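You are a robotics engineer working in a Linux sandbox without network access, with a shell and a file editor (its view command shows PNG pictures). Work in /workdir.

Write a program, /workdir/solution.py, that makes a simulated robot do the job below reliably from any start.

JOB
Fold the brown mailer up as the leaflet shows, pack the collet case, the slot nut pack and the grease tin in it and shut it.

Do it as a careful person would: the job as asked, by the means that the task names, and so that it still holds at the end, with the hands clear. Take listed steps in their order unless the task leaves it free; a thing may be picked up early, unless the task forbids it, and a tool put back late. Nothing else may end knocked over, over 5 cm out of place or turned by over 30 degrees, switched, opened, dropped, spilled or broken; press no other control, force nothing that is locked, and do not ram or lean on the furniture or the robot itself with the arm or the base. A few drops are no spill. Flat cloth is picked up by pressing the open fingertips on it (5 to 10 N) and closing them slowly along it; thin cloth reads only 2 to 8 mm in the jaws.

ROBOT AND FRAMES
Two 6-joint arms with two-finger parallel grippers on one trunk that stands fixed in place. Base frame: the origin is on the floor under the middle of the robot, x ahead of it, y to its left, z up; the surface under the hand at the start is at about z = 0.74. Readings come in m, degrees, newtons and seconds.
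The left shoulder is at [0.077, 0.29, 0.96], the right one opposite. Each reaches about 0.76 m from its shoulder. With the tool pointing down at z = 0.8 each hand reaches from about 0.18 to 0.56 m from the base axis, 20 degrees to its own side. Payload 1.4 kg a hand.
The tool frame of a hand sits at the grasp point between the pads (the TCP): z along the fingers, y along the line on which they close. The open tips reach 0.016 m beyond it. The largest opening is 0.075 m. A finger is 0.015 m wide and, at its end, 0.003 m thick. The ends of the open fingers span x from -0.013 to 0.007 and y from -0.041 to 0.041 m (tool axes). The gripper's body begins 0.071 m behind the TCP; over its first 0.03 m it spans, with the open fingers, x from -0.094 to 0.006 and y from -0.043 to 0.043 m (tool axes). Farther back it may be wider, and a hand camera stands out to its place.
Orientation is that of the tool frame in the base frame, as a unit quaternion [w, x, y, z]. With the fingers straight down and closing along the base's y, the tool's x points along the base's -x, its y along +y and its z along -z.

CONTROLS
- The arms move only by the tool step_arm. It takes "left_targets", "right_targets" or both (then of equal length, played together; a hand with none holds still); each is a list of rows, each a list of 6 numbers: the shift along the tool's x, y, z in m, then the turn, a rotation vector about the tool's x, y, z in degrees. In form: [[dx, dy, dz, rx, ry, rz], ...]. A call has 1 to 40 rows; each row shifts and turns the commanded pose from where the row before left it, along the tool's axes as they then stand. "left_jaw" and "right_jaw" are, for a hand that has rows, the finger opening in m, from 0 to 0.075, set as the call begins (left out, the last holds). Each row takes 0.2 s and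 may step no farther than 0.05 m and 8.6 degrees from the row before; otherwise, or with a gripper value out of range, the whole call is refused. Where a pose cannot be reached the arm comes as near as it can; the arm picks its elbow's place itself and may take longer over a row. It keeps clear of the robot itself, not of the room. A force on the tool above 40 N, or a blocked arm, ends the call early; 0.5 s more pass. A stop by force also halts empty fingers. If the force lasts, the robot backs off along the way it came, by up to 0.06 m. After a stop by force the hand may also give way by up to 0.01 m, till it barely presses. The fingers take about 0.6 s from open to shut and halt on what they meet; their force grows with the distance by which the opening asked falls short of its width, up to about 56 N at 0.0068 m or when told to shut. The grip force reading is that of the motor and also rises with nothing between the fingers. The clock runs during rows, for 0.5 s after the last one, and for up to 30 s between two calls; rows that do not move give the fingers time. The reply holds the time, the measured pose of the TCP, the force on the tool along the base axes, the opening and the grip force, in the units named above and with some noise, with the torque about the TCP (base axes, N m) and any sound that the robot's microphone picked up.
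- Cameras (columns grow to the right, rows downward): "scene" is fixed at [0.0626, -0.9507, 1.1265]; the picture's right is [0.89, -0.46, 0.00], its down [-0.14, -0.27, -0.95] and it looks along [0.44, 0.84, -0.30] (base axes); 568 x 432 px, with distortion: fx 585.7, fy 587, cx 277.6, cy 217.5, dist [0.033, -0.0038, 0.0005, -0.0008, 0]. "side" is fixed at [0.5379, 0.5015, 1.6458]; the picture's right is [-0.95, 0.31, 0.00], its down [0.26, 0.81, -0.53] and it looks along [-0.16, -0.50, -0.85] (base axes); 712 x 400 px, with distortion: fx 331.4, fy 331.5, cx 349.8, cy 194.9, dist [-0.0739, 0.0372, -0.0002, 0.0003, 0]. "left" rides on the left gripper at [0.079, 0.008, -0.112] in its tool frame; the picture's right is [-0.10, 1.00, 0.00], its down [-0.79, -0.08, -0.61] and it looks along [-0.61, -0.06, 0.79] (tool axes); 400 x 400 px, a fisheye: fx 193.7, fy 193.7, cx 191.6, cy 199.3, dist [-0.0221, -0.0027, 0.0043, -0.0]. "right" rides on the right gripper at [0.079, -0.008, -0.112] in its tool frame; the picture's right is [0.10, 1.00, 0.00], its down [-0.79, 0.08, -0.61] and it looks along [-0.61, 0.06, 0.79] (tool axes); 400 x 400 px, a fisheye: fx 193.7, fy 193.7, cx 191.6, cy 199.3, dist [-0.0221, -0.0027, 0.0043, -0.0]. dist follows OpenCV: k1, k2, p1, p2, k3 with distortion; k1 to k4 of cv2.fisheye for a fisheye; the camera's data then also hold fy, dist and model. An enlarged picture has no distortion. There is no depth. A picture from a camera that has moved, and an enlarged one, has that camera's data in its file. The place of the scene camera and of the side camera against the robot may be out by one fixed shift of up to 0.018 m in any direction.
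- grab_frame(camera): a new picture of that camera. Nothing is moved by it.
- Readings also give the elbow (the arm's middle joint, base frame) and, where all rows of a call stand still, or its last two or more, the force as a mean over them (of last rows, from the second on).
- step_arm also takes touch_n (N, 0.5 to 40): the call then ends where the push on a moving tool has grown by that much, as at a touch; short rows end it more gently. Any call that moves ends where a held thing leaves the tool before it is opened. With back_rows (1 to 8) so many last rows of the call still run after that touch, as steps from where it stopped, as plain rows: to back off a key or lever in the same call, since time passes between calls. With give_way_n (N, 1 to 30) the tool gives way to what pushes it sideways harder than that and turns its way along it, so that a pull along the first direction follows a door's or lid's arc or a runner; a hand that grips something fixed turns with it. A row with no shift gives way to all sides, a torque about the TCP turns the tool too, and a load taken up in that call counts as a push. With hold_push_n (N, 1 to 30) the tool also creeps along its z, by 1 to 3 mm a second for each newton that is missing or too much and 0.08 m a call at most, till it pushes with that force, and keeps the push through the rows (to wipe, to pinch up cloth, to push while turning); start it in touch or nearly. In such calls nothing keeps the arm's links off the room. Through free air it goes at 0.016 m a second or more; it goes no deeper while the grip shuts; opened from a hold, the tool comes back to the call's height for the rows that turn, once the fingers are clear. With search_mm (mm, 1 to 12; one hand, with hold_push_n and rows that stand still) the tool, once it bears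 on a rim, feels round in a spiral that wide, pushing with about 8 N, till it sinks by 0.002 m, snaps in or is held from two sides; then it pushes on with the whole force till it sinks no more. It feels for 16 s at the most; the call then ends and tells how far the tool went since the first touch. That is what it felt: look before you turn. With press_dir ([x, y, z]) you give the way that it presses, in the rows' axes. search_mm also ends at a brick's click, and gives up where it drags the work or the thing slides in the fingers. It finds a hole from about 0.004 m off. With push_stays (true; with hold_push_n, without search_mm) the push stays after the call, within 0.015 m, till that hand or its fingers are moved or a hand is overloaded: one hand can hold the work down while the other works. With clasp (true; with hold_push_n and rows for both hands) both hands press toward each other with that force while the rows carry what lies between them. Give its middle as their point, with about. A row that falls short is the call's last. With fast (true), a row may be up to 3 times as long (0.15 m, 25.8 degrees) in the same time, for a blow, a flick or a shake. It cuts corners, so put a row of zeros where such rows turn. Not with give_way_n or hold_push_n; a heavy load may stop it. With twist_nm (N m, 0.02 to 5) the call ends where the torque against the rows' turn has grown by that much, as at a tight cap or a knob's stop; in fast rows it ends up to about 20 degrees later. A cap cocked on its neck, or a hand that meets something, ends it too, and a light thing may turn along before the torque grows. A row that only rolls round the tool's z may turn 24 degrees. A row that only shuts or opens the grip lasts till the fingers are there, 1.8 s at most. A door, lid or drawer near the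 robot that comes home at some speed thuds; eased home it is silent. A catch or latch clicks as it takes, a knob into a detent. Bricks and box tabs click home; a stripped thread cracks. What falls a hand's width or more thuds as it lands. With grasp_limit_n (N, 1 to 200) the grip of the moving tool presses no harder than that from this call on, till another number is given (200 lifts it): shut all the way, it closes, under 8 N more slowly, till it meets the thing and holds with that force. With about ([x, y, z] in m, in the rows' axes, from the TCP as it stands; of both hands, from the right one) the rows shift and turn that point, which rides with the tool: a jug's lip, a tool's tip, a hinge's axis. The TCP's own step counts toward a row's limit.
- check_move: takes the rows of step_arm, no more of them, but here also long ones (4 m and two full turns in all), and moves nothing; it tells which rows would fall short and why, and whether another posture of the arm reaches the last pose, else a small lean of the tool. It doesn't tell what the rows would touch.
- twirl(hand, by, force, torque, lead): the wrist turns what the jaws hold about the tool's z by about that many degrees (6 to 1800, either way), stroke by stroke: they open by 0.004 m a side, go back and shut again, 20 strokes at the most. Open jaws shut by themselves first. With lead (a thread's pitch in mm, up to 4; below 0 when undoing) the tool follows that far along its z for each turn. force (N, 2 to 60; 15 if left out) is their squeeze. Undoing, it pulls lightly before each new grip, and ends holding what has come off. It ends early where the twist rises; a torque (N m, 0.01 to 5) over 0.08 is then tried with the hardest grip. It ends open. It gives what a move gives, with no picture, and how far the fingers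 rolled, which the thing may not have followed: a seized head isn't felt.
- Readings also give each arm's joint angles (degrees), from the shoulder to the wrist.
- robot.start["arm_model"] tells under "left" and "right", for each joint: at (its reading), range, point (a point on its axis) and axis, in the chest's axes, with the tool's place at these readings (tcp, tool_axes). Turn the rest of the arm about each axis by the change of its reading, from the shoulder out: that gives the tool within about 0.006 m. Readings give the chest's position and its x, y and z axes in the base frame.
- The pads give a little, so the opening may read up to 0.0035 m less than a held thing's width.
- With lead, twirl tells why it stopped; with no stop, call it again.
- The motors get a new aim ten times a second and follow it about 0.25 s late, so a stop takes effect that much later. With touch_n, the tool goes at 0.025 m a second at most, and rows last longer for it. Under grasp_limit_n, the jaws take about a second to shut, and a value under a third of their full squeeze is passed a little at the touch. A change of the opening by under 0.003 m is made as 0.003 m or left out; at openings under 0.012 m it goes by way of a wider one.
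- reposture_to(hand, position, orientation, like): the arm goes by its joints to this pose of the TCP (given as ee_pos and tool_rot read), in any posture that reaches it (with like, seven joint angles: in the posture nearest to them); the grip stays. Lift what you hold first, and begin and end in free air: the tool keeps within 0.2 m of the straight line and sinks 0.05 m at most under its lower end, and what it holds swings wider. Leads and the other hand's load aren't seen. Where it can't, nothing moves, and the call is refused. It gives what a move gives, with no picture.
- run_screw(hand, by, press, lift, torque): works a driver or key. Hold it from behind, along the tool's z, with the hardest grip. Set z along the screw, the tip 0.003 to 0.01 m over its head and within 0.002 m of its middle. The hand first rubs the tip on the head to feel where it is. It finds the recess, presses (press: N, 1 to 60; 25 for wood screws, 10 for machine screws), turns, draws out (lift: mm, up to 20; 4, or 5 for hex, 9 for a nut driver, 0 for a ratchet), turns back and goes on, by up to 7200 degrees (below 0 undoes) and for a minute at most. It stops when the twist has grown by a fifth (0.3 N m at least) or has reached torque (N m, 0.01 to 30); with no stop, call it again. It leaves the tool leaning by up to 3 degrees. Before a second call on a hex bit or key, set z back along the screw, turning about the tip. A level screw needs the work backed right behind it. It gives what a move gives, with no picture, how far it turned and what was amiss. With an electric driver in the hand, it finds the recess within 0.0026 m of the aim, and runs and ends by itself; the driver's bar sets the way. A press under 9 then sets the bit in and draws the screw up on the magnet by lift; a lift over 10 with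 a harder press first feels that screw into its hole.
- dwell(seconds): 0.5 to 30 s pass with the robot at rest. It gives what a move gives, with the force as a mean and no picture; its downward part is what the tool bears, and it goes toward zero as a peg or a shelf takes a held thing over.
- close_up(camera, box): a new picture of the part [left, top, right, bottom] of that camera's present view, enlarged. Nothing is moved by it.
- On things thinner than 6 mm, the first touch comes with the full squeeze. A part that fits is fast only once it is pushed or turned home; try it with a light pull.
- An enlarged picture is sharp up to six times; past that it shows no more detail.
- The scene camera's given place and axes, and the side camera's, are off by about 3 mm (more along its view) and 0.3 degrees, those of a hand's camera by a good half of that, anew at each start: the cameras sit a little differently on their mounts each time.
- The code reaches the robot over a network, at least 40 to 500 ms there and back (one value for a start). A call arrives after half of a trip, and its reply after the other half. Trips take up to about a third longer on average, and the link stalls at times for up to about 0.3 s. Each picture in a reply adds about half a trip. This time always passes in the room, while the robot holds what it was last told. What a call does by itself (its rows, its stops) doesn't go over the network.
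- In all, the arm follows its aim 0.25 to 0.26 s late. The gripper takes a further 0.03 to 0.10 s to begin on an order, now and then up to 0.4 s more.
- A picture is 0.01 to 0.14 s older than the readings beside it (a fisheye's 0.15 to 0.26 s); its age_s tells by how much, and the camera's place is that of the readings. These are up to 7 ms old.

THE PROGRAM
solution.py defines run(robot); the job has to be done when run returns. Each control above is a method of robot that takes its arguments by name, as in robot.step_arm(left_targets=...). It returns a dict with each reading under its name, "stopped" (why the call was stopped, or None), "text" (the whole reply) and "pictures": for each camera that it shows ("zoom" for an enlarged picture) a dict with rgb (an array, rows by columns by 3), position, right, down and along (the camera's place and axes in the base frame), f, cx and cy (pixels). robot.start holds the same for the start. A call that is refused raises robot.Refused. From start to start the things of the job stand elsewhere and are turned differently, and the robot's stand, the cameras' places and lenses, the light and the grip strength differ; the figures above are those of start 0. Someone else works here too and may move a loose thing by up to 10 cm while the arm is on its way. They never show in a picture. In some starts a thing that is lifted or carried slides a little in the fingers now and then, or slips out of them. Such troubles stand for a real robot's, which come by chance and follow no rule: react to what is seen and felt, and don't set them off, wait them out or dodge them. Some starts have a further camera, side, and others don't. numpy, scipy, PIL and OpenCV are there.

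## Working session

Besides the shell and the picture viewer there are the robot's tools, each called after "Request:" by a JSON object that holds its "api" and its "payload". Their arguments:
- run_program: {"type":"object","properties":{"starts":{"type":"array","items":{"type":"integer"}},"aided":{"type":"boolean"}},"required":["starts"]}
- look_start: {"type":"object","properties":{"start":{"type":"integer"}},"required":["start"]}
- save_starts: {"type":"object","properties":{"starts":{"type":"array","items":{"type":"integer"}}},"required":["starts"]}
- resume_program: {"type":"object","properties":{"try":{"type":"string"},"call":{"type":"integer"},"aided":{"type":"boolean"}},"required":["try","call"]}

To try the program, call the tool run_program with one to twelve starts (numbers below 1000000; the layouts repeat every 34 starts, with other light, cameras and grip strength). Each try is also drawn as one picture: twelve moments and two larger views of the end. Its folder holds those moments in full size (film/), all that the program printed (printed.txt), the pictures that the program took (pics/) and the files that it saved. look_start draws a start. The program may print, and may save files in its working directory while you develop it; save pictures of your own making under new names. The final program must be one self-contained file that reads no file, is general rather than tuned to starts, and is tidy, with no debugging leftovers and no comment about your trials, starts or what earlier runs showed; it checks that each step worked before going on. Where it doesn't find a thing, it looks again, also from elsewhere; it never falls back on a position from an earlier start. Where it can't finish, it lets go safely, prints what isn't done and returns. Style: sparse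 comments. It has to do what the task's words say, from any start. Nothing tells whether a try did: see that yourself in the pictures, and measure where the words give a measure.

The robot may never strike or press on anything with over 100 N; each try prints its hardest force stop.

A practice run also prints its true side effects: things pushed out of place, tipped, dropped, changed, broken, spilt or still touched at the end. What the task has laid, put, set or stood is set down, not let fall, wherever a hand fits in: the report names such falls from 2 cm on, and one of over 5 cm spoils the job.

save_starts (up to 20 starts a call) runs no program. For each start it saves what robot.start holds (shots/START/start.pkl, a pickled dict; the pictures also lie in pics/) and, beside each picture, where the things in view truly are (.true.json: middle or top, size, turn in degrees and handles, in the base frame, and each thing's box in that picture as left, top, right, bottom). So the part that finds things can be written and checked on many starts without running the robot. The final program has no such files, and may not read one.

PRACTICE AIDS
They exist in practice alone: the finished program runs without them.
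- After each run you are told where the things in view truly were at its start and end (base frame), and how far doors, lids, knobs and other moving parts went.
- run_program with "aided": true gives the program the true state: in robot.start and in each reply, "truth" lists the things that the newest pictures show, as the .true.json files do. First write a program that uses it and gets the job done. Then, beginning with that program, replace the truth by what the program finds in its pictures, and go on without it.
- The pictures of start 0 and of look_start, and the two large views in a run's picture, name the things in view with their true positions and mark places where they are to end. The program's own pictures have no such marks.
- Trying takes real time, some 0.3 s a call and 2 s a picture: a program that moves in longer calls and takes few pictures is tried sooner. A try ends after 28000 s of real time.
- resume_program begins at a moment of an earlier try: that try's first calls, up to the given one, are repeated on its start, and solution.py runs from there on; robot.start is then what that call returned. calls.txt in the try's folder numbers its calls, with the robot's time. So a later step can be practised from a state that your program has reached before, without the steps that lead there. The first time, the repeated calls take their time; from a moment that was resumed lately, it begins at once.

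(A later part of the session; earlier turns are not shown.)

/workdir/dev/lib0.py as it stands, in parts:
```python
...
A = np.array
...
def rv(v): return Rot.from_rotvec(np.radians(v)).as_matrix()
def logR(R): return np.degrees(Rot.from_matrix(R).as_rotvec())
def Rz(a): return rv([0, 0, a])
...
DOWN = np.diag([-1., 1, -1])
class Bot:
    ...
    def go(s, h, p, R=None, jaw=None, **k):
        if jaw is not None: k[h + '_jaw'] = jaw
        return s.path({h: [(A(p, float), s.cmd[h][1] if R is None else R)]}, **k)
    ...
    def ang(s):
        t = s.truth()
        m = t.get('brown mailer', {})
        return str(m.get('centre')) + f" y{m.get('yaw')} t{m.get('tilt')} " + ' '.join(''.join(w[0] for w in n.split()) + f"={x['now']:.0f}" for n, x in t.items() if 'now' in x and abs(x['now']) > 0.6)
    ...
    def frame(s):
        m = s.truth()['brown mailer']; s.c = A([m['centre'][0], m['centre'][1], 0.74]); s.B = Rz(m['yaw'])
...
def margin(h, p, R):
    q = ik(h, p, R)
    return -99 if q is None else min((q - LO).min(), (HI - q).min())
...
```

```bash
cd /workdir; ls -la . dev tmp runs start0 | head -150
```

```text
.:
total 48
drwxr-xr-x  9 agent agent 4096 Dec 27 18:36 .
drwxr-xr-x 22 root  root  4096 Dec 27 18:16 ..
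drwxr-xr-x  2 agent agent 4096 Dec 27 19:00 __pycache__
drwxr-xr-x  2 agent agent 4096 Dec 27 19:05 dev
drwxr-xr-x  2 agent agent 4096 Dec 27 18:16 pics
drwxr-xr-x 14 agent agent 4096 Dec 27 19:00 runs
drwxr-xr-x 36 agent agent 4096 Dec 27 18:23 shots
-rw-r--r--  1 agent agent 7742 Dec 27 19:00 solution.py
drwxr-xr-x  3 agent agent 4096 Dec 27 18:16 start0
drwxr-xr-x  2 agent agent 4096 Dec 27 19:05 tmp

dev:
total 44
drwxr-xr-x 2 agent agent 4096 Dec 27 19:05 .
drwxr-xr-x 9 agent agent 4096 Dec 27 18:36 ..
-rw-r--r-- 1 agent agent 1130 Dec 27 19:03 cam.py
-rw-r--r-- 1 agent agent  947 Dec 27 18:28 e1.py
-rw-r--r-- 1 agent agent 1839 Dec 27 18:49 e2.py
-rw-r--r-- 1 agent agent 1755 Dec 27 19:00 e3.py
-rw-r--r-- 1 agent agent 5987 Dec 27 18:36 lib0.py
-rwxr-xr-x 1 agent agent   94 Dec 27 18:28 mk.sh
-rw-r--r-- 1 agent agent 2694 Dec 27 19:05 model.py
-rw-r--r-- 1 agent agent  618 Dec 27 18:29 mont.py

runs:
total 56
drwxr-xr-x 14 agent agent 4096 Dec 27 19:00 .
drwxr-xr-x  9 agent agent 4096 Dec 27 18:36 ..
drwxr-xr-x  4 agent agent 4096 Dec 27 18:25 003_start0
drwxr-xr-x  4 agent agent 4096 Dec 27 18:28 004_start0
drwxr-xr-x  4 agent agent 4096 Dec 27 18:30 005_start9
drwxr-xr-x  4 agent agent 4096 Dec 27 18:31 006_start9
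drwxr-xr-x  4 agent agent 4096 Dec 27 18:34 007_start9
drwxr-xr-x  4 agent agent 4096 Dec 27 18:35 008_start9
drwxr-xr-x  4 agent agent 4096 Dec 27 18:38 009_start9
drwxr-xr-x  4 agent agent 4096 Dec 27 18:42 010_start9
drwxr-xr-x  4 agent agent 4096 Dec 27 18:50 011_start9
drwxr-xr-x  4 agent agent 4096 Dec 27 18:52 012_start9
drwxr-xr-x  4 agent agent 4096 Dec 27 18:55 013_start9
drwxr-xr-x  3 agent agent 4096 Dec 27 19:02 014_start9

start0:
total 12
drwxr-xr-x 3 agent agent 4096 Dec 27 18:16 .
drwxr-xr-x 9 agent agent 4096 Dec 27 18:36 ..
drwxr-xr-x 2 agent agent 4096 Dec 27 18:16 pics

tmp:
total 19620
drwxr-xr-x 2 agent agent    4096 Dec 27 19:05 .
drwxr-xr-x 9 agent agent    4096 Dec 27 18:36 ..
-rw-r--r-- 1 agent agent 4833894 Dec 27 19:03 a.png
-rw-r--r-- 1 agent agent  791832 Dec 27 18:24 b.png
-rw-r--r-- 1 agent agent    3332 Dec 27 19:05 fit0.py
-rw-r--r-- 1 agent agent     958 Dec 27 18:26 geo.py
-rw-r--r-- 1 agent agent    1104 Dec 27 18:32 k.py
-rw-r--r-- 1 agent agent 2387874 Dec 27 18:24 left0.png
-rw-r--r-- 1 agent agent 2382176 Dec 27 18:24 left1.png
-rw-r--r-- 1 agent agent 2046320 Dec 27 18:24 left2.png
-rw-r--r-- 1 agent agent     818 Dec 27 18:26 rect.py
-rw-r--r-- 1 agent agent 2698738 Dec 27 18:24 side0.png
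-rw-r--r-- 1 agent agent 2625471 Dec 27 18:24 side1.png
-rw-r--r-- 1 agent agent 2283371 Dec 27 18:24 side2.png
-rw-r--r-- 1 agent agent    1039 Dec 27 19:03 top.py
```

```bash
cd /workdir; cat dev/lib0.py dev/cam.py dev/model.py dev/mk.sh dev/mont.py; cat tmp/fit0.py
```

```text
import json, pickle, time
import numpy as np, cv2
from scipy.spatial.transform import Rotation as Rot
np.set_printoptions(precision=4, suppress=True, linewidth=200)
A = np.array
def q2R(q): return Rot.from_quat([q[1], q[2], q[3], q[0]]).as_matrix()
def R2q(R):
    q = Rot.from_matrix(R).as_quat(); return [q[3], q[0], q[1], q[2]]
def rv(v): return Rot.from_rotvec(np.radians(v)).as_matrix()
def logR(R): return np.degrees(Rot.from_matrix(R).as_rotvec())
def Rz(a): return rv([0, 0, a])
def Rx(a): return rv([a, 0, 0])
def Ry(a): return rv([0, a, 0])
DOWN = np.diag([-1., 1, -1])
class Bot:
    def __init__(s, robot):
        s.r = robot; s.last = robot.start; s.n = 0
        s.cmd = {h: s.pose(h) for h in ('left', 'right')}
    def pose(s, h): return A(s.last[h + '_ee_pos']), q2R(s.last[h + '_tool_rot'])
    def F(s, h): return A(s.last.get(h + '_mean force', s.last[h + '_wrist_force']))
    def call(s, name, **k):
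        r = getattr(s.r, name)(**k); s.n += 1
        if 'left_ee_pos' in r: s.last = r
        return r
    def path(s, paths, v=0.03, w=8.0, hold=0, **k):
        """paths: {hand: [(p,R),...]} same length, absolute"""
        hs = list(paths); cur = {h: s.cmd[h] for h in hs}; seq = {h: [] for h in hs}
        for i in range(len(paths[hs[0]])):
            n = 1
            for h in hs:
                p, R = paths[h][i]
                n = max(n, int(np.ceil(np.linalg.norm(p - cur[h][0]) / v - 1e-6)), int(np.ceil(np.linalg.norm(logR(cur[h][1].T @ R)) / w - 1e-6)))
            for h in hs:
                p, R = paths[h][i]; p0, R0 = cur[h]; d = logR(R0.T @ R)
                for j in range(1, n + 1): seq[h].append((p0 + (p - p0) * j / n, R0 @ rv(d * j / n)))
                cur[h] = (A(p, float), R)
        for h in hs: seq[h] += [seq[h][-1]] * hold
        N = len(seq[hs[0]])
        for a in range(0, N, 40):
            kw = dict(k)
            for h in hs:
                rows = []; p0, R0 = s.cmd[h]
                for p, R in seq[h][a:a + 40]:
                    rows.append([float(x) for x in np.r_[R0.T @ (p - p0), logR(R0.T @ R)]]); p0, R0 = p, R
                kw[h + '_targets'] = rows; s.cmd[h] = (p0, R0)
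            r = s.call('step_arm', **kw)
            if r['stopped']:
                print('  stopped:', r['stopped'])
                for h in hs: s.cmd[h] = s.pose(h)
                return r
        return r
    def go(s, h, p, R=None, jaw=None, **k):
        if jaw is not None: k[h + '_jaw'] = jaw
        return s.path({h: [(A(p, float), s.cmd[h][1] if R is None else R)]}, **k)
    def show(s, h, tag=''):
        p, R = s.pose(h); pc, Rc = s.cmd[h]
        print(f'[{s.n}] {tag} {h[0]} p', p, 'err mm', np.round((p - pc) * 1000, 1), 'deg', np.round(logR(R @ Rc.T), 1), 'F', np.round(s.F(h), 1), 'w', s.last[h + '_width'])
    def truth(s):
        return {t['name'].replace('brown mailer ', ''): t for t in s.last.get('truth', [])}
    def ang(s):
        t = s.truth()
        m = t.get('brown mailer', {})
        return str(m.get('centre')) + f" y{m.get('yaw')} t{m.get('tilt')} " + ' '.join(''.join(w[0] for w in n.split()) + f"={x['now']:.0f}" for n, x in t.items() if 'now' in x and abs(x['now']) > 0.6)
    def zoom(s, cam, P, half):
        c = s.r.start['pictures'][cam] if cam in s.r.start.get('pictures', {}) else s.cams[cam]
        d = A(P) - c['position']; z = d @ c['along']
        x = d @ c['right'] / z * c['f'] + c['cx']; y = d @ c['down'] / z * c['f'] + c['cy']; r = half / z * c['f']
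        H, W = c['rgb'].shape[:2]
        return s.call('close_up', camera=cam, box=[int(max(0, x - r)), int(max(0, y - r)), int(min(W, x + r)), int(min(H, y + r))])
    def frame(s):
        m = s.truth()['brown mailer']; s.c = A([m['centre'][0], m['centre'][1], 0.74]); s.B = Rz(m['yaw'])
    def W(s, u, v, z): return s.c + s.B @ A([u, v, z]) / 1000
    def loc(s, h, t):
        p, R = s.pose(h); return np.round(s.B.T @ (p + R @ t - s.c) * 1000, 1)
    def tip(s, h, P, R, t, **k): return s.go(h, s.W(*P) - R @ t, R, **k)
def ori(z, x):
    z = A(z, float); z /= np.linalg.norm(z); x = A(x, float); x -= z * (x @ z); x /= np.linalg.norm(x)
    return np.c_[x, np.cross(z, x), z]
TIP = A([0, 0, .016])
LO = A([-148, -88, 2, -88, 2, -118.]); HI = A([173, 118, 175, 88, 178, 118.])
R0 = A([[0, 0, 1.], [0, 1, 0], [-1, 0, 0]])
def ik(h, p, R):
    sg = 1 if h == 'left' else -1
    w = p - R @ A([.044, 0, .1665]) - A([.06, .3 * sg, .96])
    az = np.arctan2(w[1], w[0]); M = Rz(-np.degrees(az)) @ R @ R0.T
    side = np.arcsin(np.clip(M[1, 0], -1, 1)); pitch = np.arctan2(-M[2, 0], M[0, 0]); roll = np.arctan2(-M[1, 2], M[1, 1])
    r = np.hypot(w[0], w[1]) - .02 - .074 * np.cos(pitch); z = w[2] + .074 * np.sin(pitch)
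    l1, l2, off = .264, np.hypot(.245, .06), np.arctan2(.06, .245)
    c = (r * r + z * z - l1 * l1 - l2 * l2) / (2 * l1 * l2)
    if abs(c) > 1: return None
    e = np.arccos(c); q2 = np.arctan2(r, z) - np.arctan2(l2 * np.sin(e), l1 + l2 * np.cos(e)); q3 = e + off
    return np.degrees([-sg * az, q2, q3, pitch - q2 - q3 + np.pi / 2, np.pi / 2 + sg * side, -sg * roll])
def margin(h, p, R):
    q = ik(h, p, R)
    return -99 if q is None else min((q - LO).min(), (HI - q).min())
def fk(h, q):
    sg = 1 if h == 'left' else -1
    R = Rz(-sg * q[0]); p = A([.06, .3 * sg, .96]); pts = [p]; ax = [A([0, 0, -sg])]
    p = p + R @ [.02, 0, 0]; pts.append(p); ax.append(R[:, 1]); R = R @ Ry(q[1])
    p = p + R @ [0, 0, .264]; pts.append(p); ax.append(R[:, 1]); R = R @ Ry(q[2] - 90)
    p = p + R @ [.245, 0, .06]; pts.append(p); ax.append(R[:, 1]); R = R @ Ry(q[3])
    p = p + R @ [.074, 0, 0]; pts.append(p); ax.append(sg * R[:, 2]); R = R @ Rz(sg * (q[4] - 90))
    pts.append(p); ax.append(-sg * R[:, 0]); R = R @ Rx(-sg * q[5]) @ R0
    return p + R @ [.044, 0, .1665], R, A(pts), A(ax)
KP = A([80, 80, 80, 10, 10, 10.])
def loaded(h, p, R, t, F):
    q = ik(h, p, R); _, _, pts, ax = fk(h, q)
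    tau = np.cross(ax, p + R @ t - pts) @ F
    return fk(h, q + np.degrees(tau / KP))[:2]
import numpy as np, cv2, json, pickle, glob
def project(c, P):
    d = np.asarray(P) - c['position']; x, y, z = d @ c['right'], d @ c['down'], d @ c['along']
    k = c.get('dist')
    if c.get('model') == 'fisheye':
        r = np.hypot(x, y) + 1e-12; t = np.arctan2(r, z); t2 = t * t
        s = t * (1 + t2 * (k[0] + t2 * (k[1] + t2 * (k[2] + t2 * k[3])))) / r; x, y = x * s, y * s; ok = t < 1.15
    else:
        ok = z > .01; z = np.maximum(z, .01); x, y = x / z, y / z; r2 = x * x + y * y; ok &= r2 < 2.5
        if k is not None:
            s = 1 + r2 * (k[0] + r2 * (k[1] + r2 * k[4]))
            x, y = x * s + 2 * k[2] * x * y + k[3] * (r2 + 2 * x * x), y * s + k[2] * (r2 + 2 * y * y) + 2 * k[3] * x * y
    u, v = x * c['f'] + c['cx'], y * c.get('fy', c['f']) + c['cy']; H, W = c['rgb'].shape[:2]
    return u, v, ok & (u >= 0) & (v >= 0) & (u <= W - 1) & (v <= H - 1)
def truth(s):
    th = {}
    for f in glob.glob(f'/workdir/shots/{s}/pics/*.true.json'):
        for t in json.load(open(f))['things']: th[t['name']] = t
    return th
def start(s): return pickle.load(open(f'/workdir/shots/{s}/start.pkl', 'rb'))
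# ---------------------------------------------------------------- the mailer
# Blank frame, mm: u along the length, v toward the lid, z up from the table.
def _mirror(pts): return [(-u, v) for u, v in pts[::-1]]
def _sym(pts): return pts + _mirror(pts)
def _flip(pts): return [(u, -v) for u, v in pts[::-1]]
_EAR = [(90, 57), (136.5, 57), (140, 60.5), (140, 88.5), (115.5, 102.6), (90, 105)]
_WING = [(82, 108.5), (95, 111), (104, 118), (114, 131), (125.8, 154), (125.8, 189), (82, 204.5)]
# name: parent, point on the crease, way from the crease to the free edge, outline
PANELS = {'base': (None, (0, 0), (0, 1), _sym([(93.2, -54), (93.2, 54)])),
          'front': ('base', (0, -54), (0, -1), _sym([(90, -106.6), (90, -54)])),
          'back': ('base', (0, 54), (0, 1), _sym([(90, 54), (90, 107.1)])),
          'lid': ('back', (0, 107.1), (0, 1), _sym([(82, 107.1), (82, 211.7)])),
          'tuck': ('lid', (0, 211.7), (0, 1), _sym([(77.3, 211.7), (77.3, 240), (74, 248), (68, 254.5), (56, 257.3)]))}
for _n, _s in (('L', -1), ('R', 1)):
    _m = _mirror if _s < 0 else list
    PANELS.update({
        'fear' + _n: ('front', (90 * _s, 0), (_s, 0), _m(_flip(_EAR))),
        'bear' + _n: ('back', (90 * _s, 0), (_s, 0), _m(_EAR)),
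        'wing' + _n: ('lid', (82 * _s, 0), (_s, 0), _m(_WING)),
        'outer' + _n: ('base', (93.2 * _s, 0), (_s, 0), _m([(93.2, -55.3), (146.3, -55.3), (146.3, 55.3), (93.2, 55.3)])),
        'top' + _n: ('outer' + _n, (146.3 * _s, 0), (_s, 0), _m([(146.3, -52), (153.1, -51.6), (153.1, 51.6), (146.3, 52)])),
        'inner' + _n: ('top' + _n, (153.1 * _s, 0), (_s, 0), _m([(153.1, -51.6), (204.2, -48.3), (204.2, 48.3), (153.1, 51.6)]))})
NAMES = list(PANELS)
CREASES = NAMES[1:]
HALF = 1.5


def panel_frames(angles):
    """Rotation and shift that take each panel's flat (u, v, 0) into the blank frame."""
    out = {'base': (np.eye(3), A([0, 0, HALF]))}
    for n in CREASES:
        parent, (u, v), (du, dv), _ = PANELS[n]
        R, t = out[parent]
        turn, p = rv(A([dv, -du, 0]) * angles.get(n, 0.)), A([u, v, 0.])
        out[n] = R @ turn, t + R @ (p - turn @ p)
    return out


def _edge_samples():
    rows = []
    for i, n in enumerate(NAMES):
        poly = A(PANELS[n][3], float)
        for a, b in zip(poly, np.roll(poly, -1, 0)):
            length = np.linalg.norm(b - a)
            d = (b - a) / length
            for s in (np.arange(int(length / 6)) + .5) / max(int(length / 6), 1):
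                rows.append([i, *(a + (b - a) * s), *d])
    for u in (-87, 87):
        for v in (-33, -27, -21, 21, 27, 33):
            rows += [[0, u - 2.4, v, 0, 1], [0, u + 2.4, v, 0, -1]]
    return A(rows)


EDGES = _edge_samples()
#!/bin/bash
cd /workdir; cat "$@" > solution.py; python3 -m py_compile solution.py && echo ok
import sys,glob
from PIL import Image, ImageDraw
# mont.py cols width files...
cols=int(sys.argv[1]); w=int(sys.argv[2]); fs=sys.argv[3:]
ims=[Image.open(f).convert('RGB') for f in fs]
ims=[i.resize((w,int(i.height*w/i.width)),Image.LANCZOS) for i in ims]
rows=[ims[i:i+cols] for i in range(0,len(ims),cols)]
W=Image.new('RGB',(cols*w,sum(max(i.height for i in r) for r in rows))); y=0; k=0
for r in rows:
    for j,i in enumerate(r):
        ImageDraw.Draw(i).text((3,3),fs[k].split('/')[-1][:-4],fill=(255,255,0)); k+=1; W.paste(i,(j*w,y))
    y+=max(i.height for i in r)
W.save('/workdir/tmp/a.png'); print(W.size)
import sys; sys.path.insert(0,'/workdir/dev')
from lib0 import *
from cam import project, truth, start
exec(open('/workdir/dev/model.py').read())
from scipy.ndimage import map_coordinates
def inside(poly,p):
    poly=A(poly,float); e=np.roll(poly,-1,0)-poly
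    return ((e[:,0]*(p[:,None,1]-poly[:,1])-e[:,1]*(p[:,None,0]-poly[:,0]))>=0).all(1)
E=EDGES; nrm=np.c_[E[:,4],-E[:,3]]; q=E[:,1:3]+nrm*4.5
keep=~np.any([inside(PANELS[n][3],q) for n in NAMES],0)&~((abs(E[:,1])<13)&(E[:,2]<-100))
E=E[keep]; nrm=nrm[keep]
def feat(rgb):
    L=np.log(rgb.astype('f4')+8); return L[...,0]-L[...,1], L.mean(-1)
def fitcam(c,cen,yaw,draw=None):
    c=dict(c); a,l=feat(c['rgb']); B=Rz(yaw); lin=c['rgb'].astype('f4'); a2=lin[...,0]-lin[...,1]
    P=cen+(np.c_[E[:,1:3],np.full(len(E),3)]/1000)@B.T; N=np.c_[nrm,0*nrm[:,0]]@B.T
    R0_=np.c_[c['right'],c['down'],c['along']]; p0=c['position'].copy(); x=np.zeros(6)
    def cam(x):
        R=rv(x[3:])@R0_; return dict(c,position=p0+x[:3]/1000,right=R[:,0],down=R[:,1],along=R[:,2])
    for L in (24,20,14,10,6,4,3,3):
        k=cam(x); Q=P.copy(); Q[((k['position']-P)*N).sum(1)>0,2]-=.003
        u,v,ok=project(k,Q); u2,v2,_=project(k,Q+np.cross([0,0,1],N)*.001); t=np.c_[u2-u,v2-v]; t/=np.linalg.norm(t,axis=1)[:,None]; n=np.c_[-t[:,1],t[:,0]]
        u3,v3,_=project(k,Q+N*.001); n*=np.sign(n[:,0]*(u3-u)+n[:,1]*(v3-v))[:,None]
        s=np.arange(-L-2,L+2.01,.5); X=[v[:,None]+n[:,1:]*s,u[:,None]+n[:,:1]*s]
        pr=map_coordinates(a2,X,order=1); pa=map_coordinates(a,X,order=1); pl=map_coordinates(l,X,order=1)
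        g=(pr[:,2:-6]-pr[:,6:-2])*((pa[:,:-8]-pa[:,8:])>.25)*(pa[:,:-8]>-.05)*(pa[:,8:]<-.2); ss=s[4:-4]
        j=g.argmax(1); i=np.arange(len(j)); ok&=(g[i,j]>8)&(j>0)&(j<len(ss)-1); j=np.clip(j,1,len(ss)-2)
        d=ss[j]+.25*(g[i,j-1]-g[i,j+1])/np.minimum(g[i,j-1]-2*g[i,j]+g[i,j+1],-1e-6)
        J=[]
        for m in range(6):
            e=np.zeros(6); e[m]=.1; uu,vv,_=project(cam(x+e),Q); J.append(((uu-u)*n[:,0]+(vv-v)*n[:,1])/.1)
        J=A(J).T[ok]; d=d[ok]; dx=np.zeros(6); pri=A([.03]*3+[.1]*3)*(L/4)
        for it in range(8):
            r=d-J@dx; w=1/(1+(r/(L/8))**2)
            dx=np.linalg.solve((J.T*w)@J+np.diag(pri**2),(J.T*w)@d-pri**2*x)
        x+=dx
    if draw is not None:
        im=cv2.resize(c['rgb'],None,fx=2,fy=2); u,v,_=project(cam(x),Q)
        for uu,vv,o in zip(u,v,ok): cv2.circle(im,(int(uu*2+1),int(vv*2+1)),1,(255,0,0) if o else (0,0,255),-1)
        draw.append(im)
    return x,int((abs(r)<.7).sum()),int(ok.sum()),np.median(abs(r))
def pose_of(th):
    m=th['brown mailer']; c=A(m['centre']); num=0
    for n,uv in (('left inner wall',(-179,0)),('right inner wall',(179,0)),('lid',(0,159.5)),('tuck flap',(0,235)),('left lid wing',(-101.2,160.7)),('right lid wing',(101.2,160.7))):
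        if 'brown mailer '+n in th:
            d=A(th['brown mailer '+n]['centre'])-c; num+=complex(d[0],d[1])*complex(*uv).conjugate()
    return A([c[0],c[1],.74]),np.degrees(np.angle(num))
if __name__=='__main__':
  for s in range(0,34,2):
    d=start(s); cen,yaw=pose_of(truth(s))
    for h in ('left','right'):
        c=d['pictures'][h]; x,n,n2,res=fitcam(c,cen,yaw)
        tip=A(d[h+'_ee_pos']); et=x[:3]+(rv(x[3:])-np.eye(3))@(tip-c['position'])*1000
        print(s,h[0],'tcp mm',et.round(1),'deg',x[3:].round(1),n,n2,round(res,2))
```

```bash
cd /workdir; cat dev/e3.py; ls runs/013_start9 runs/013_start9/* | head -60; cat shots/9/pics/*side*.true.json | python3 -c "
import json,sys
d=json.load(sys.stdin)
for k,v in d.items():
    if k!='things': print(k,v)
for t in d['things']: print(t)" 2>/dev/null | cut -c1-400; ls shots/9/pics
```

```text
def run(robot):
    b = Bot(robot); b.frame(); print(b.ang())
    def at(h, P, R, t, F=(0, 0, 0)): return loaded(h, b.W(*P) - R @ t, R, t, b.B @ A(F, float))
    h = 'left'
    def st(tag): print(tag, b.loc(h, t), np.round(b.B.T @ b.F(h), 1), b.truth()['left outer wall']['now'], b.last['t'])
    Rr = Rx(40) @ DOWN
    def hold(u, f):
        b.go('right', b.pose('right')[0] + [0, 0, .03])
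        b.tip('right', (u, 0, 30), Rr, TIP, jaw=0)
        b.tip('right', (u, 0, 4), Rr, TIP)
        b.path({'right': [at('right', (u, 0, 5), Rr, TIP, (0, 0, -f))]}, hold=1)
    hold(50, 20); b.frame()
    R = Rx(-50) @ DOWN; t = A([0, -.003, .016])
    def arc(a, f):
        c, s = np.cos(np.radians(a)), np.sin(np.radians(a))
        R = Rx(-50 + max(0, a - 100) * .6) @ DOWN
        return at(h, (-93 - 42 * c - 2 * s, 0, 2 + 42 * s - 2 * c), R, t, (f * s, 0, f * c))
    for amax, f, wait in ((100, 5, 0), (100, 5, 0), (100, 5, 0), (100, 5, 5), (100, 5, 25), (125, 5, 0), (125, 5, 20), (140, 5, 0), (140, 5, 0), (140, 5, 10), (140, 12, 0), (140, 25, 0), (140, 25, 10)):
        b.path({h: [arc(a, 5) for a in np.arange(25, amax + 1, 15)] + [arc(amax, 5), arc(amax, f)]}, hold=1)
        if wait: b.call('dwell', seconds=wait)
        st(f'arc{amax} {f} {wait}')
        b.path({h: [arc(a, 0) for a in np.arange(amax, 34, -20)]}, hold=2); st('      back')
    b.tip(h, (-170, 0, 60), R, t); b.tip(h, (-170, 0, 140), R, t); R = Rx(-10) @ DOWN
    for u in (-130, -160, -190):
        b.tip(h, (-100, 0, 135), R, TIP); b.tip(h, (-70, 0, 135), R, TIP);b.tip(h, (-70, 0, 60), R, TIP)
        b.tip(h, (u, 0, 50 if u > -170 else 30), R, TIP, hold=2); st('reverse')
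        b.tip(h, (-70, 0, 60), R, TIP, hold=2); st('      back'); b.tip(h, (-70, 0, 135), R, TIP)
runs/013_start9/calls.txt
runs/013_start9/film.png
runs/013_start9/printed.txt
runs/013_start9/solution.py

runs/013_start9:
calls.txt
film
film.png
pics
printed.txt
solution.py

runs/013_start9/film:
00_21s.png
01_33s.png
02_45s.png
03_58s.png
04_72s.png
05_105s.png
06_113s.png
07_128s.png
08_143s.png
09_160s.png
10_195s.png
11_222s.png

runs/013_start9/pics:
089_right.json
089_right.png
time_s 0.0
{'name': 'brown mailer', 'centre': [0.358, 0.008, 0.741], 'size': [0.186, 0.108, 0.003], 'yaw': -91.0, 'tilt': 0, 'foot_top_z': [0.74, 0.743], 'box': [345, 205, 408, 274]}
{'name': 'collet case', 'centre': [0.331, -0.247, 0.75], 'size': [0.064, 0.042, 0.02], 'yaw': 106.0, 'tilt': 0, 'foot_top_z': [0.74, 0.76], 'box': [343, 151, 347, 160]}
{'name': 'brown mailer inside', 'top': [0.362, 0.008, 0.743], 'size': [0.142, 0.081], 'yaw': -91.0}
{'name': 'slot nut pack', 'centre': [0.457, -0.354, 0.751], 'size': [0.056, 0.038, 0.022], 'yaw': -76.0, 'tilt': 0, 'foot_top_z': [0.74, 0.762], 'box': [294, 133, 314, 154]}
{'name': 'grease tin', 'centre': [0.347, 0.286, 0.749], 'size': [0.044, 0.044, 0.019], 'yaw': -118.0, 'tilt': 0, 'foot_top_z': [0.74, 0.759], 'box': [412, 328, 434, 351]}
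{'name': 'brown mailer right inner wall', 'centre': [0.354, -0.171, 0.741], 'handles': [[0.353, -0.189, 0.741]], 'moves': 'turns', 'axis': [-1.0, 0.02, 0.0], 'pivot': [0.354, -0.145, 0.741], 'now': 0.0, 'shut_open': [90.0, 0.0], 'box': [336, 174, 372, 194]}
{'name': 'brown mailer right wall top', 'centre': [0.354, -0.142, 0.741], 'moves': 'turns', 'axis': [-1.0, 0.02, 0.0], 'pivot': [0.355, -0.138, 0.741], 'now': 0.0, 'shut_open': [90.0, 0.0], 'box': [340, 189, 362, 196]}
{'name': 'brown mailer left front ear', 'centre': [0.281, 0.123, 0.741], 'handles': [[0.286, 0.141, 0.741]], 'moves': 'turns', 'axis': [1.0, -0.02, 0.0], 'pivot': [0.279, 0.1, 0.741], 'now': -0.0, 'shut_open': [90.0, 0.0], 'box': [409, 256, 430, 280]}
{'name': 'brown mailer left outer wall', 'centre': [0.361, 0.128, 0.741], 'moves': 'turns', 'axis': [1.0, -0.02, 0.0], 'pivot': [0.36, 0.101, 0.741], 'now': -0.0, 'shut_open': [90.0, 0.0], 'box': [365, 262, 416, 295]}
{'name': 'brown mailer left wall top', 'centre': [0.361, 0.158, 0.741], 'moves': 'turns', 'axis': [1.0, -0.02, 0.0], 'pivot': [0.361, 0.154, 0.741], 'now': 0.0, 'shut_open': [90.0, 0.0], 'box': [373, 283, 416, 296]}
{'name': 'brown mailer right outer wall', 'centre': [0.355, -0.112, 0.741], 'moves': 'turns', 'axis': [-1.0, 0.02, 0.0], 'pivot': [0.356, -0.085, 0.741], 'now': -0.0, 'shut_open': [90.0, 0.0], 'box': [338, 191, 370, 211]}
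{'name': 'brown mailer left inner wall', 'centre': [0.362, 0.187, 0.741], 'handles': [[0.362, 0.205, 0.741]], 'moves': 'turns', 'axis': [1.0, -0.02, 0.0], 'pivot': [0.361, 0.161, 0.741], 'now': 0.0, 'shut_open': [90.0, 0.0], 'box': [374, 285, 423, 317]}
{'name': 'brown mailer front wall', 'centre': [0.278, 0.01, 0.741], 'moves': 'turns', 'axis': [0.02, 1.0, 0.0], 'pivot': [0.304, 0.009, 0.741], 'now': 0.0, 'shut_open': [90.0, 0.0], 'box': [391, 216, 428, 262]}
{'name': 'brown mailer right front ear', 'centre': [0.276, -0.104, 0.741], 'handles': [[0.28, -0.122, 0.741]], 'moves': 'turns', 'axis': [-1.0, 0.02, 0.0], 'pivot': [0.275, -0.08, 0.741], 'now': -0.0, 'shut_open': [90.0, 0.0]}
{'name': 'brown mailer right back ear', 'centre': [0.434, -0.107, 0.741], 'handles': [[0.43, -0.126, 0.741]], 'moves': 'turns', 'axis': [-1.0, 0.02, 0.0], 'pivot': [0.437, -0.084, 0.741], 'now': 0.0, 'shut_open': [90.0, 0.0], 'box': [325, 198, 344, 217]}
{'name': 'brown mailer left back ear', 'centre': [0.44, 0.12, 0.741], 'handles': [[0.436, 0.138, 0.741]], 'moves': 'turns', 'axis': [1.0, -0.02, 0.0], 'pivot': [0.441, 0.096, 0.741], 'now': 0.0, 'shut_open': [90.0, 0.0], 'box': [345, 273, 370, 296]}
000_left.json
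000_left.png
000_left.true.json
000_right.json
000_right.png
000_right.true.json
000_scene.json
000_scene.png
000_scene.true.json
000_side.json
000_side.png
000_side.true.json
```

Request:
{"api": "look_start", "payload": {"start": 9}}

```text
t: 0.0
left_ee_pos: [0.3182, 0.1004, 0.9532]
left_tool_rot: [0.003, 0.003, 1.0, -0.008]
left_wrist_force: [-0.7, 0.1, 0.1]
left_moment: [-0.01, 0.04, 0.03]
left_width: 0.075
left_gripper_force: 0.0
left_joint angles: [33.2, 19.4, 0.0, 87.9, 72.0, 89.4, 33.0]
left_elbow: [0.15, 0.241, 1.2088]
right_ee_pos: [0.3506, -0.1814, 0.9525]
right_tool_rot: [0.003, -0.002, 1.0, 0.006]
right_wrist_force: [0.5, -0.8, 0.6]
right_moment: [-0.02, -0.01, 0.02]
right_width: 0.075
right_gripper_force: 0.0
right_joint angles: [19.3, 17.9, 0.0, 90.1, 71.5, 89.5, 19.1]
right_elbow: [0.1553, -0.2669, 1.211]
chest position: [0.0, -0.0001, 0.96]
chest axes: [[1.0, 0.0, 0.0], [0.0, 1.0, 0.0], [0.0, 0.0, 1.0]]
pictures: runs/015_start9/pics/000_scene.png, runs/015_start9/pics/000_right.png, runs/015_start9/pics/000_left.png, runs/015_start9/pics/000_side.png
```

```bash
cd /workdir; python3 dev/mont.py 2 760 runs/015_start9/pics/000_scene.png runs/015_start9/pics/000_side.png runs/015_start9/pics/000_left.png runs/015_start9/pics/000_right.png
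```

```text
(1520, 1338)
```

View /workdir/tmp/a.png

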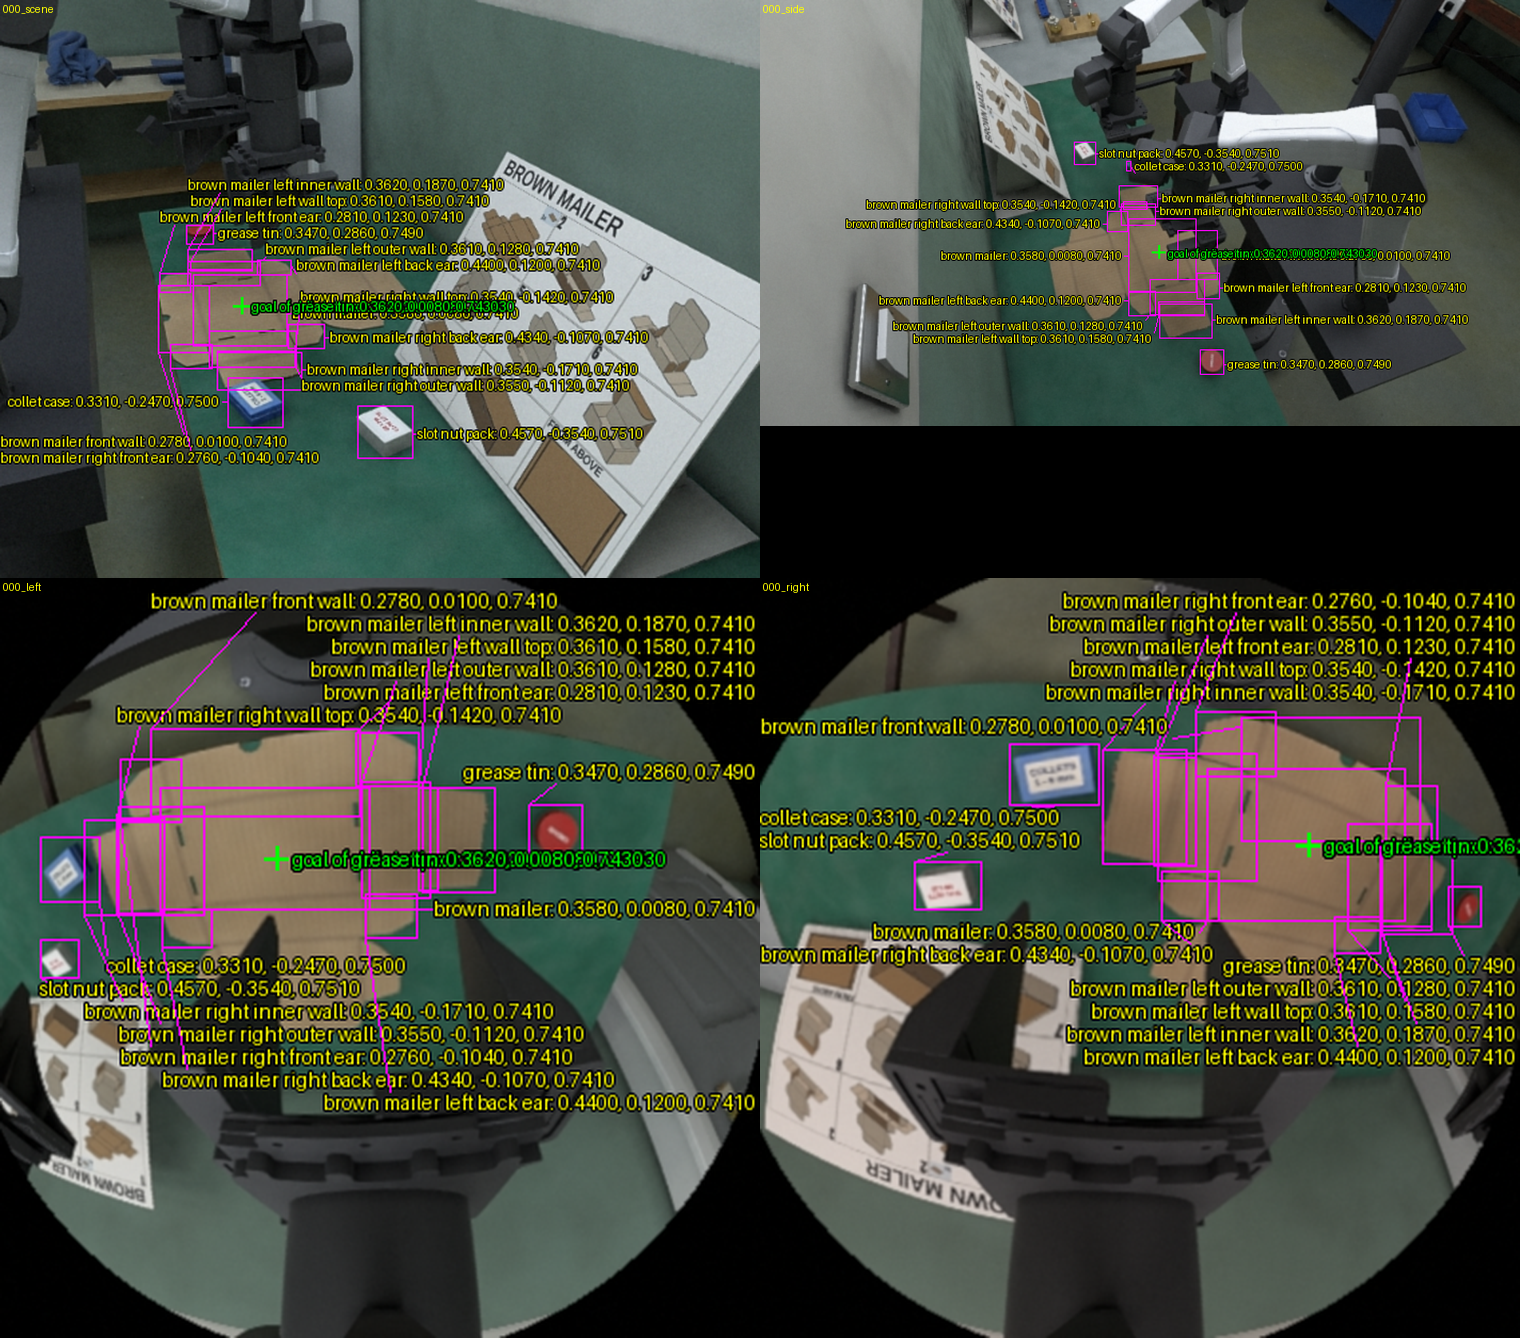

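```bash
cd /workdir; cat > dev/e4.py <<'EOF'
def run(robot):
    b = Bot(robot); b.frame(); rng = np.random.default_rng(1); out = []
    park = {'left': A([.3, .33, .98]), 'right': A([.3, -.33, .98])}
    for h, o in (('left', 'right'), ('right', 'left')):
        b.go(o, park[o], DOWN, v=.05); sg = 1 if h == 'left' else -1; n = 0
        while n < 45:
            tilt = rng.uniform(0, 50); az = rng.uniform(0, 360)
            R = rv(tilt * A([np.cos(np.radians(az)), np.sin(np.radians(az)), 0])) @ Rz(-sg * rng.uniform(-60, 120)) @ DOWN
            p = b.c + [rng.uniform(-.08, .1), rng.uniform(-.12, .12), rng.uniform(.06, .16)]
            if margin(h, p, R) < 5 or (p + R @ [.09, 0, -.13])[2] < .85: continue
            p0, R0_ = b.cmd[h]; d = logR(R0_.T @ R)
            if min(margin(h, p0 + (p - p0) * t, R0_ @ rv(d * t)) for t in np.linspace(0, 1, 12)) < 3: continue
            if (p - R @ [0, 0, .17])[0] < .2 or (p - R @ [0, 0, .17])[0] > .55: continue
            b.go(h, p, R, hold=2, v=.04); r = robot.grab_frame(camera=h); n += 1
            out.append(dict(h=h, cmd=b.cmd[h], last={k: v for k, v in b.last.items() if k not in ('pictures', 'truth', 'text')}, g={k: v for k, v in r.items() if k not in ('pictures', 'truth', 'text')}, pic=r['pictures'][h]))
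        b.go(h, b.cmd[h][0] + [0, 0, .06]); b.go(h, park[h], DOWN, v=.05)
    pickle.dump(out, open('views.pkl', 'wb')); print(b.ang())
EOF
dev/mk.sh dev/lib0.py dev/e4.py
```

```text
ok
```

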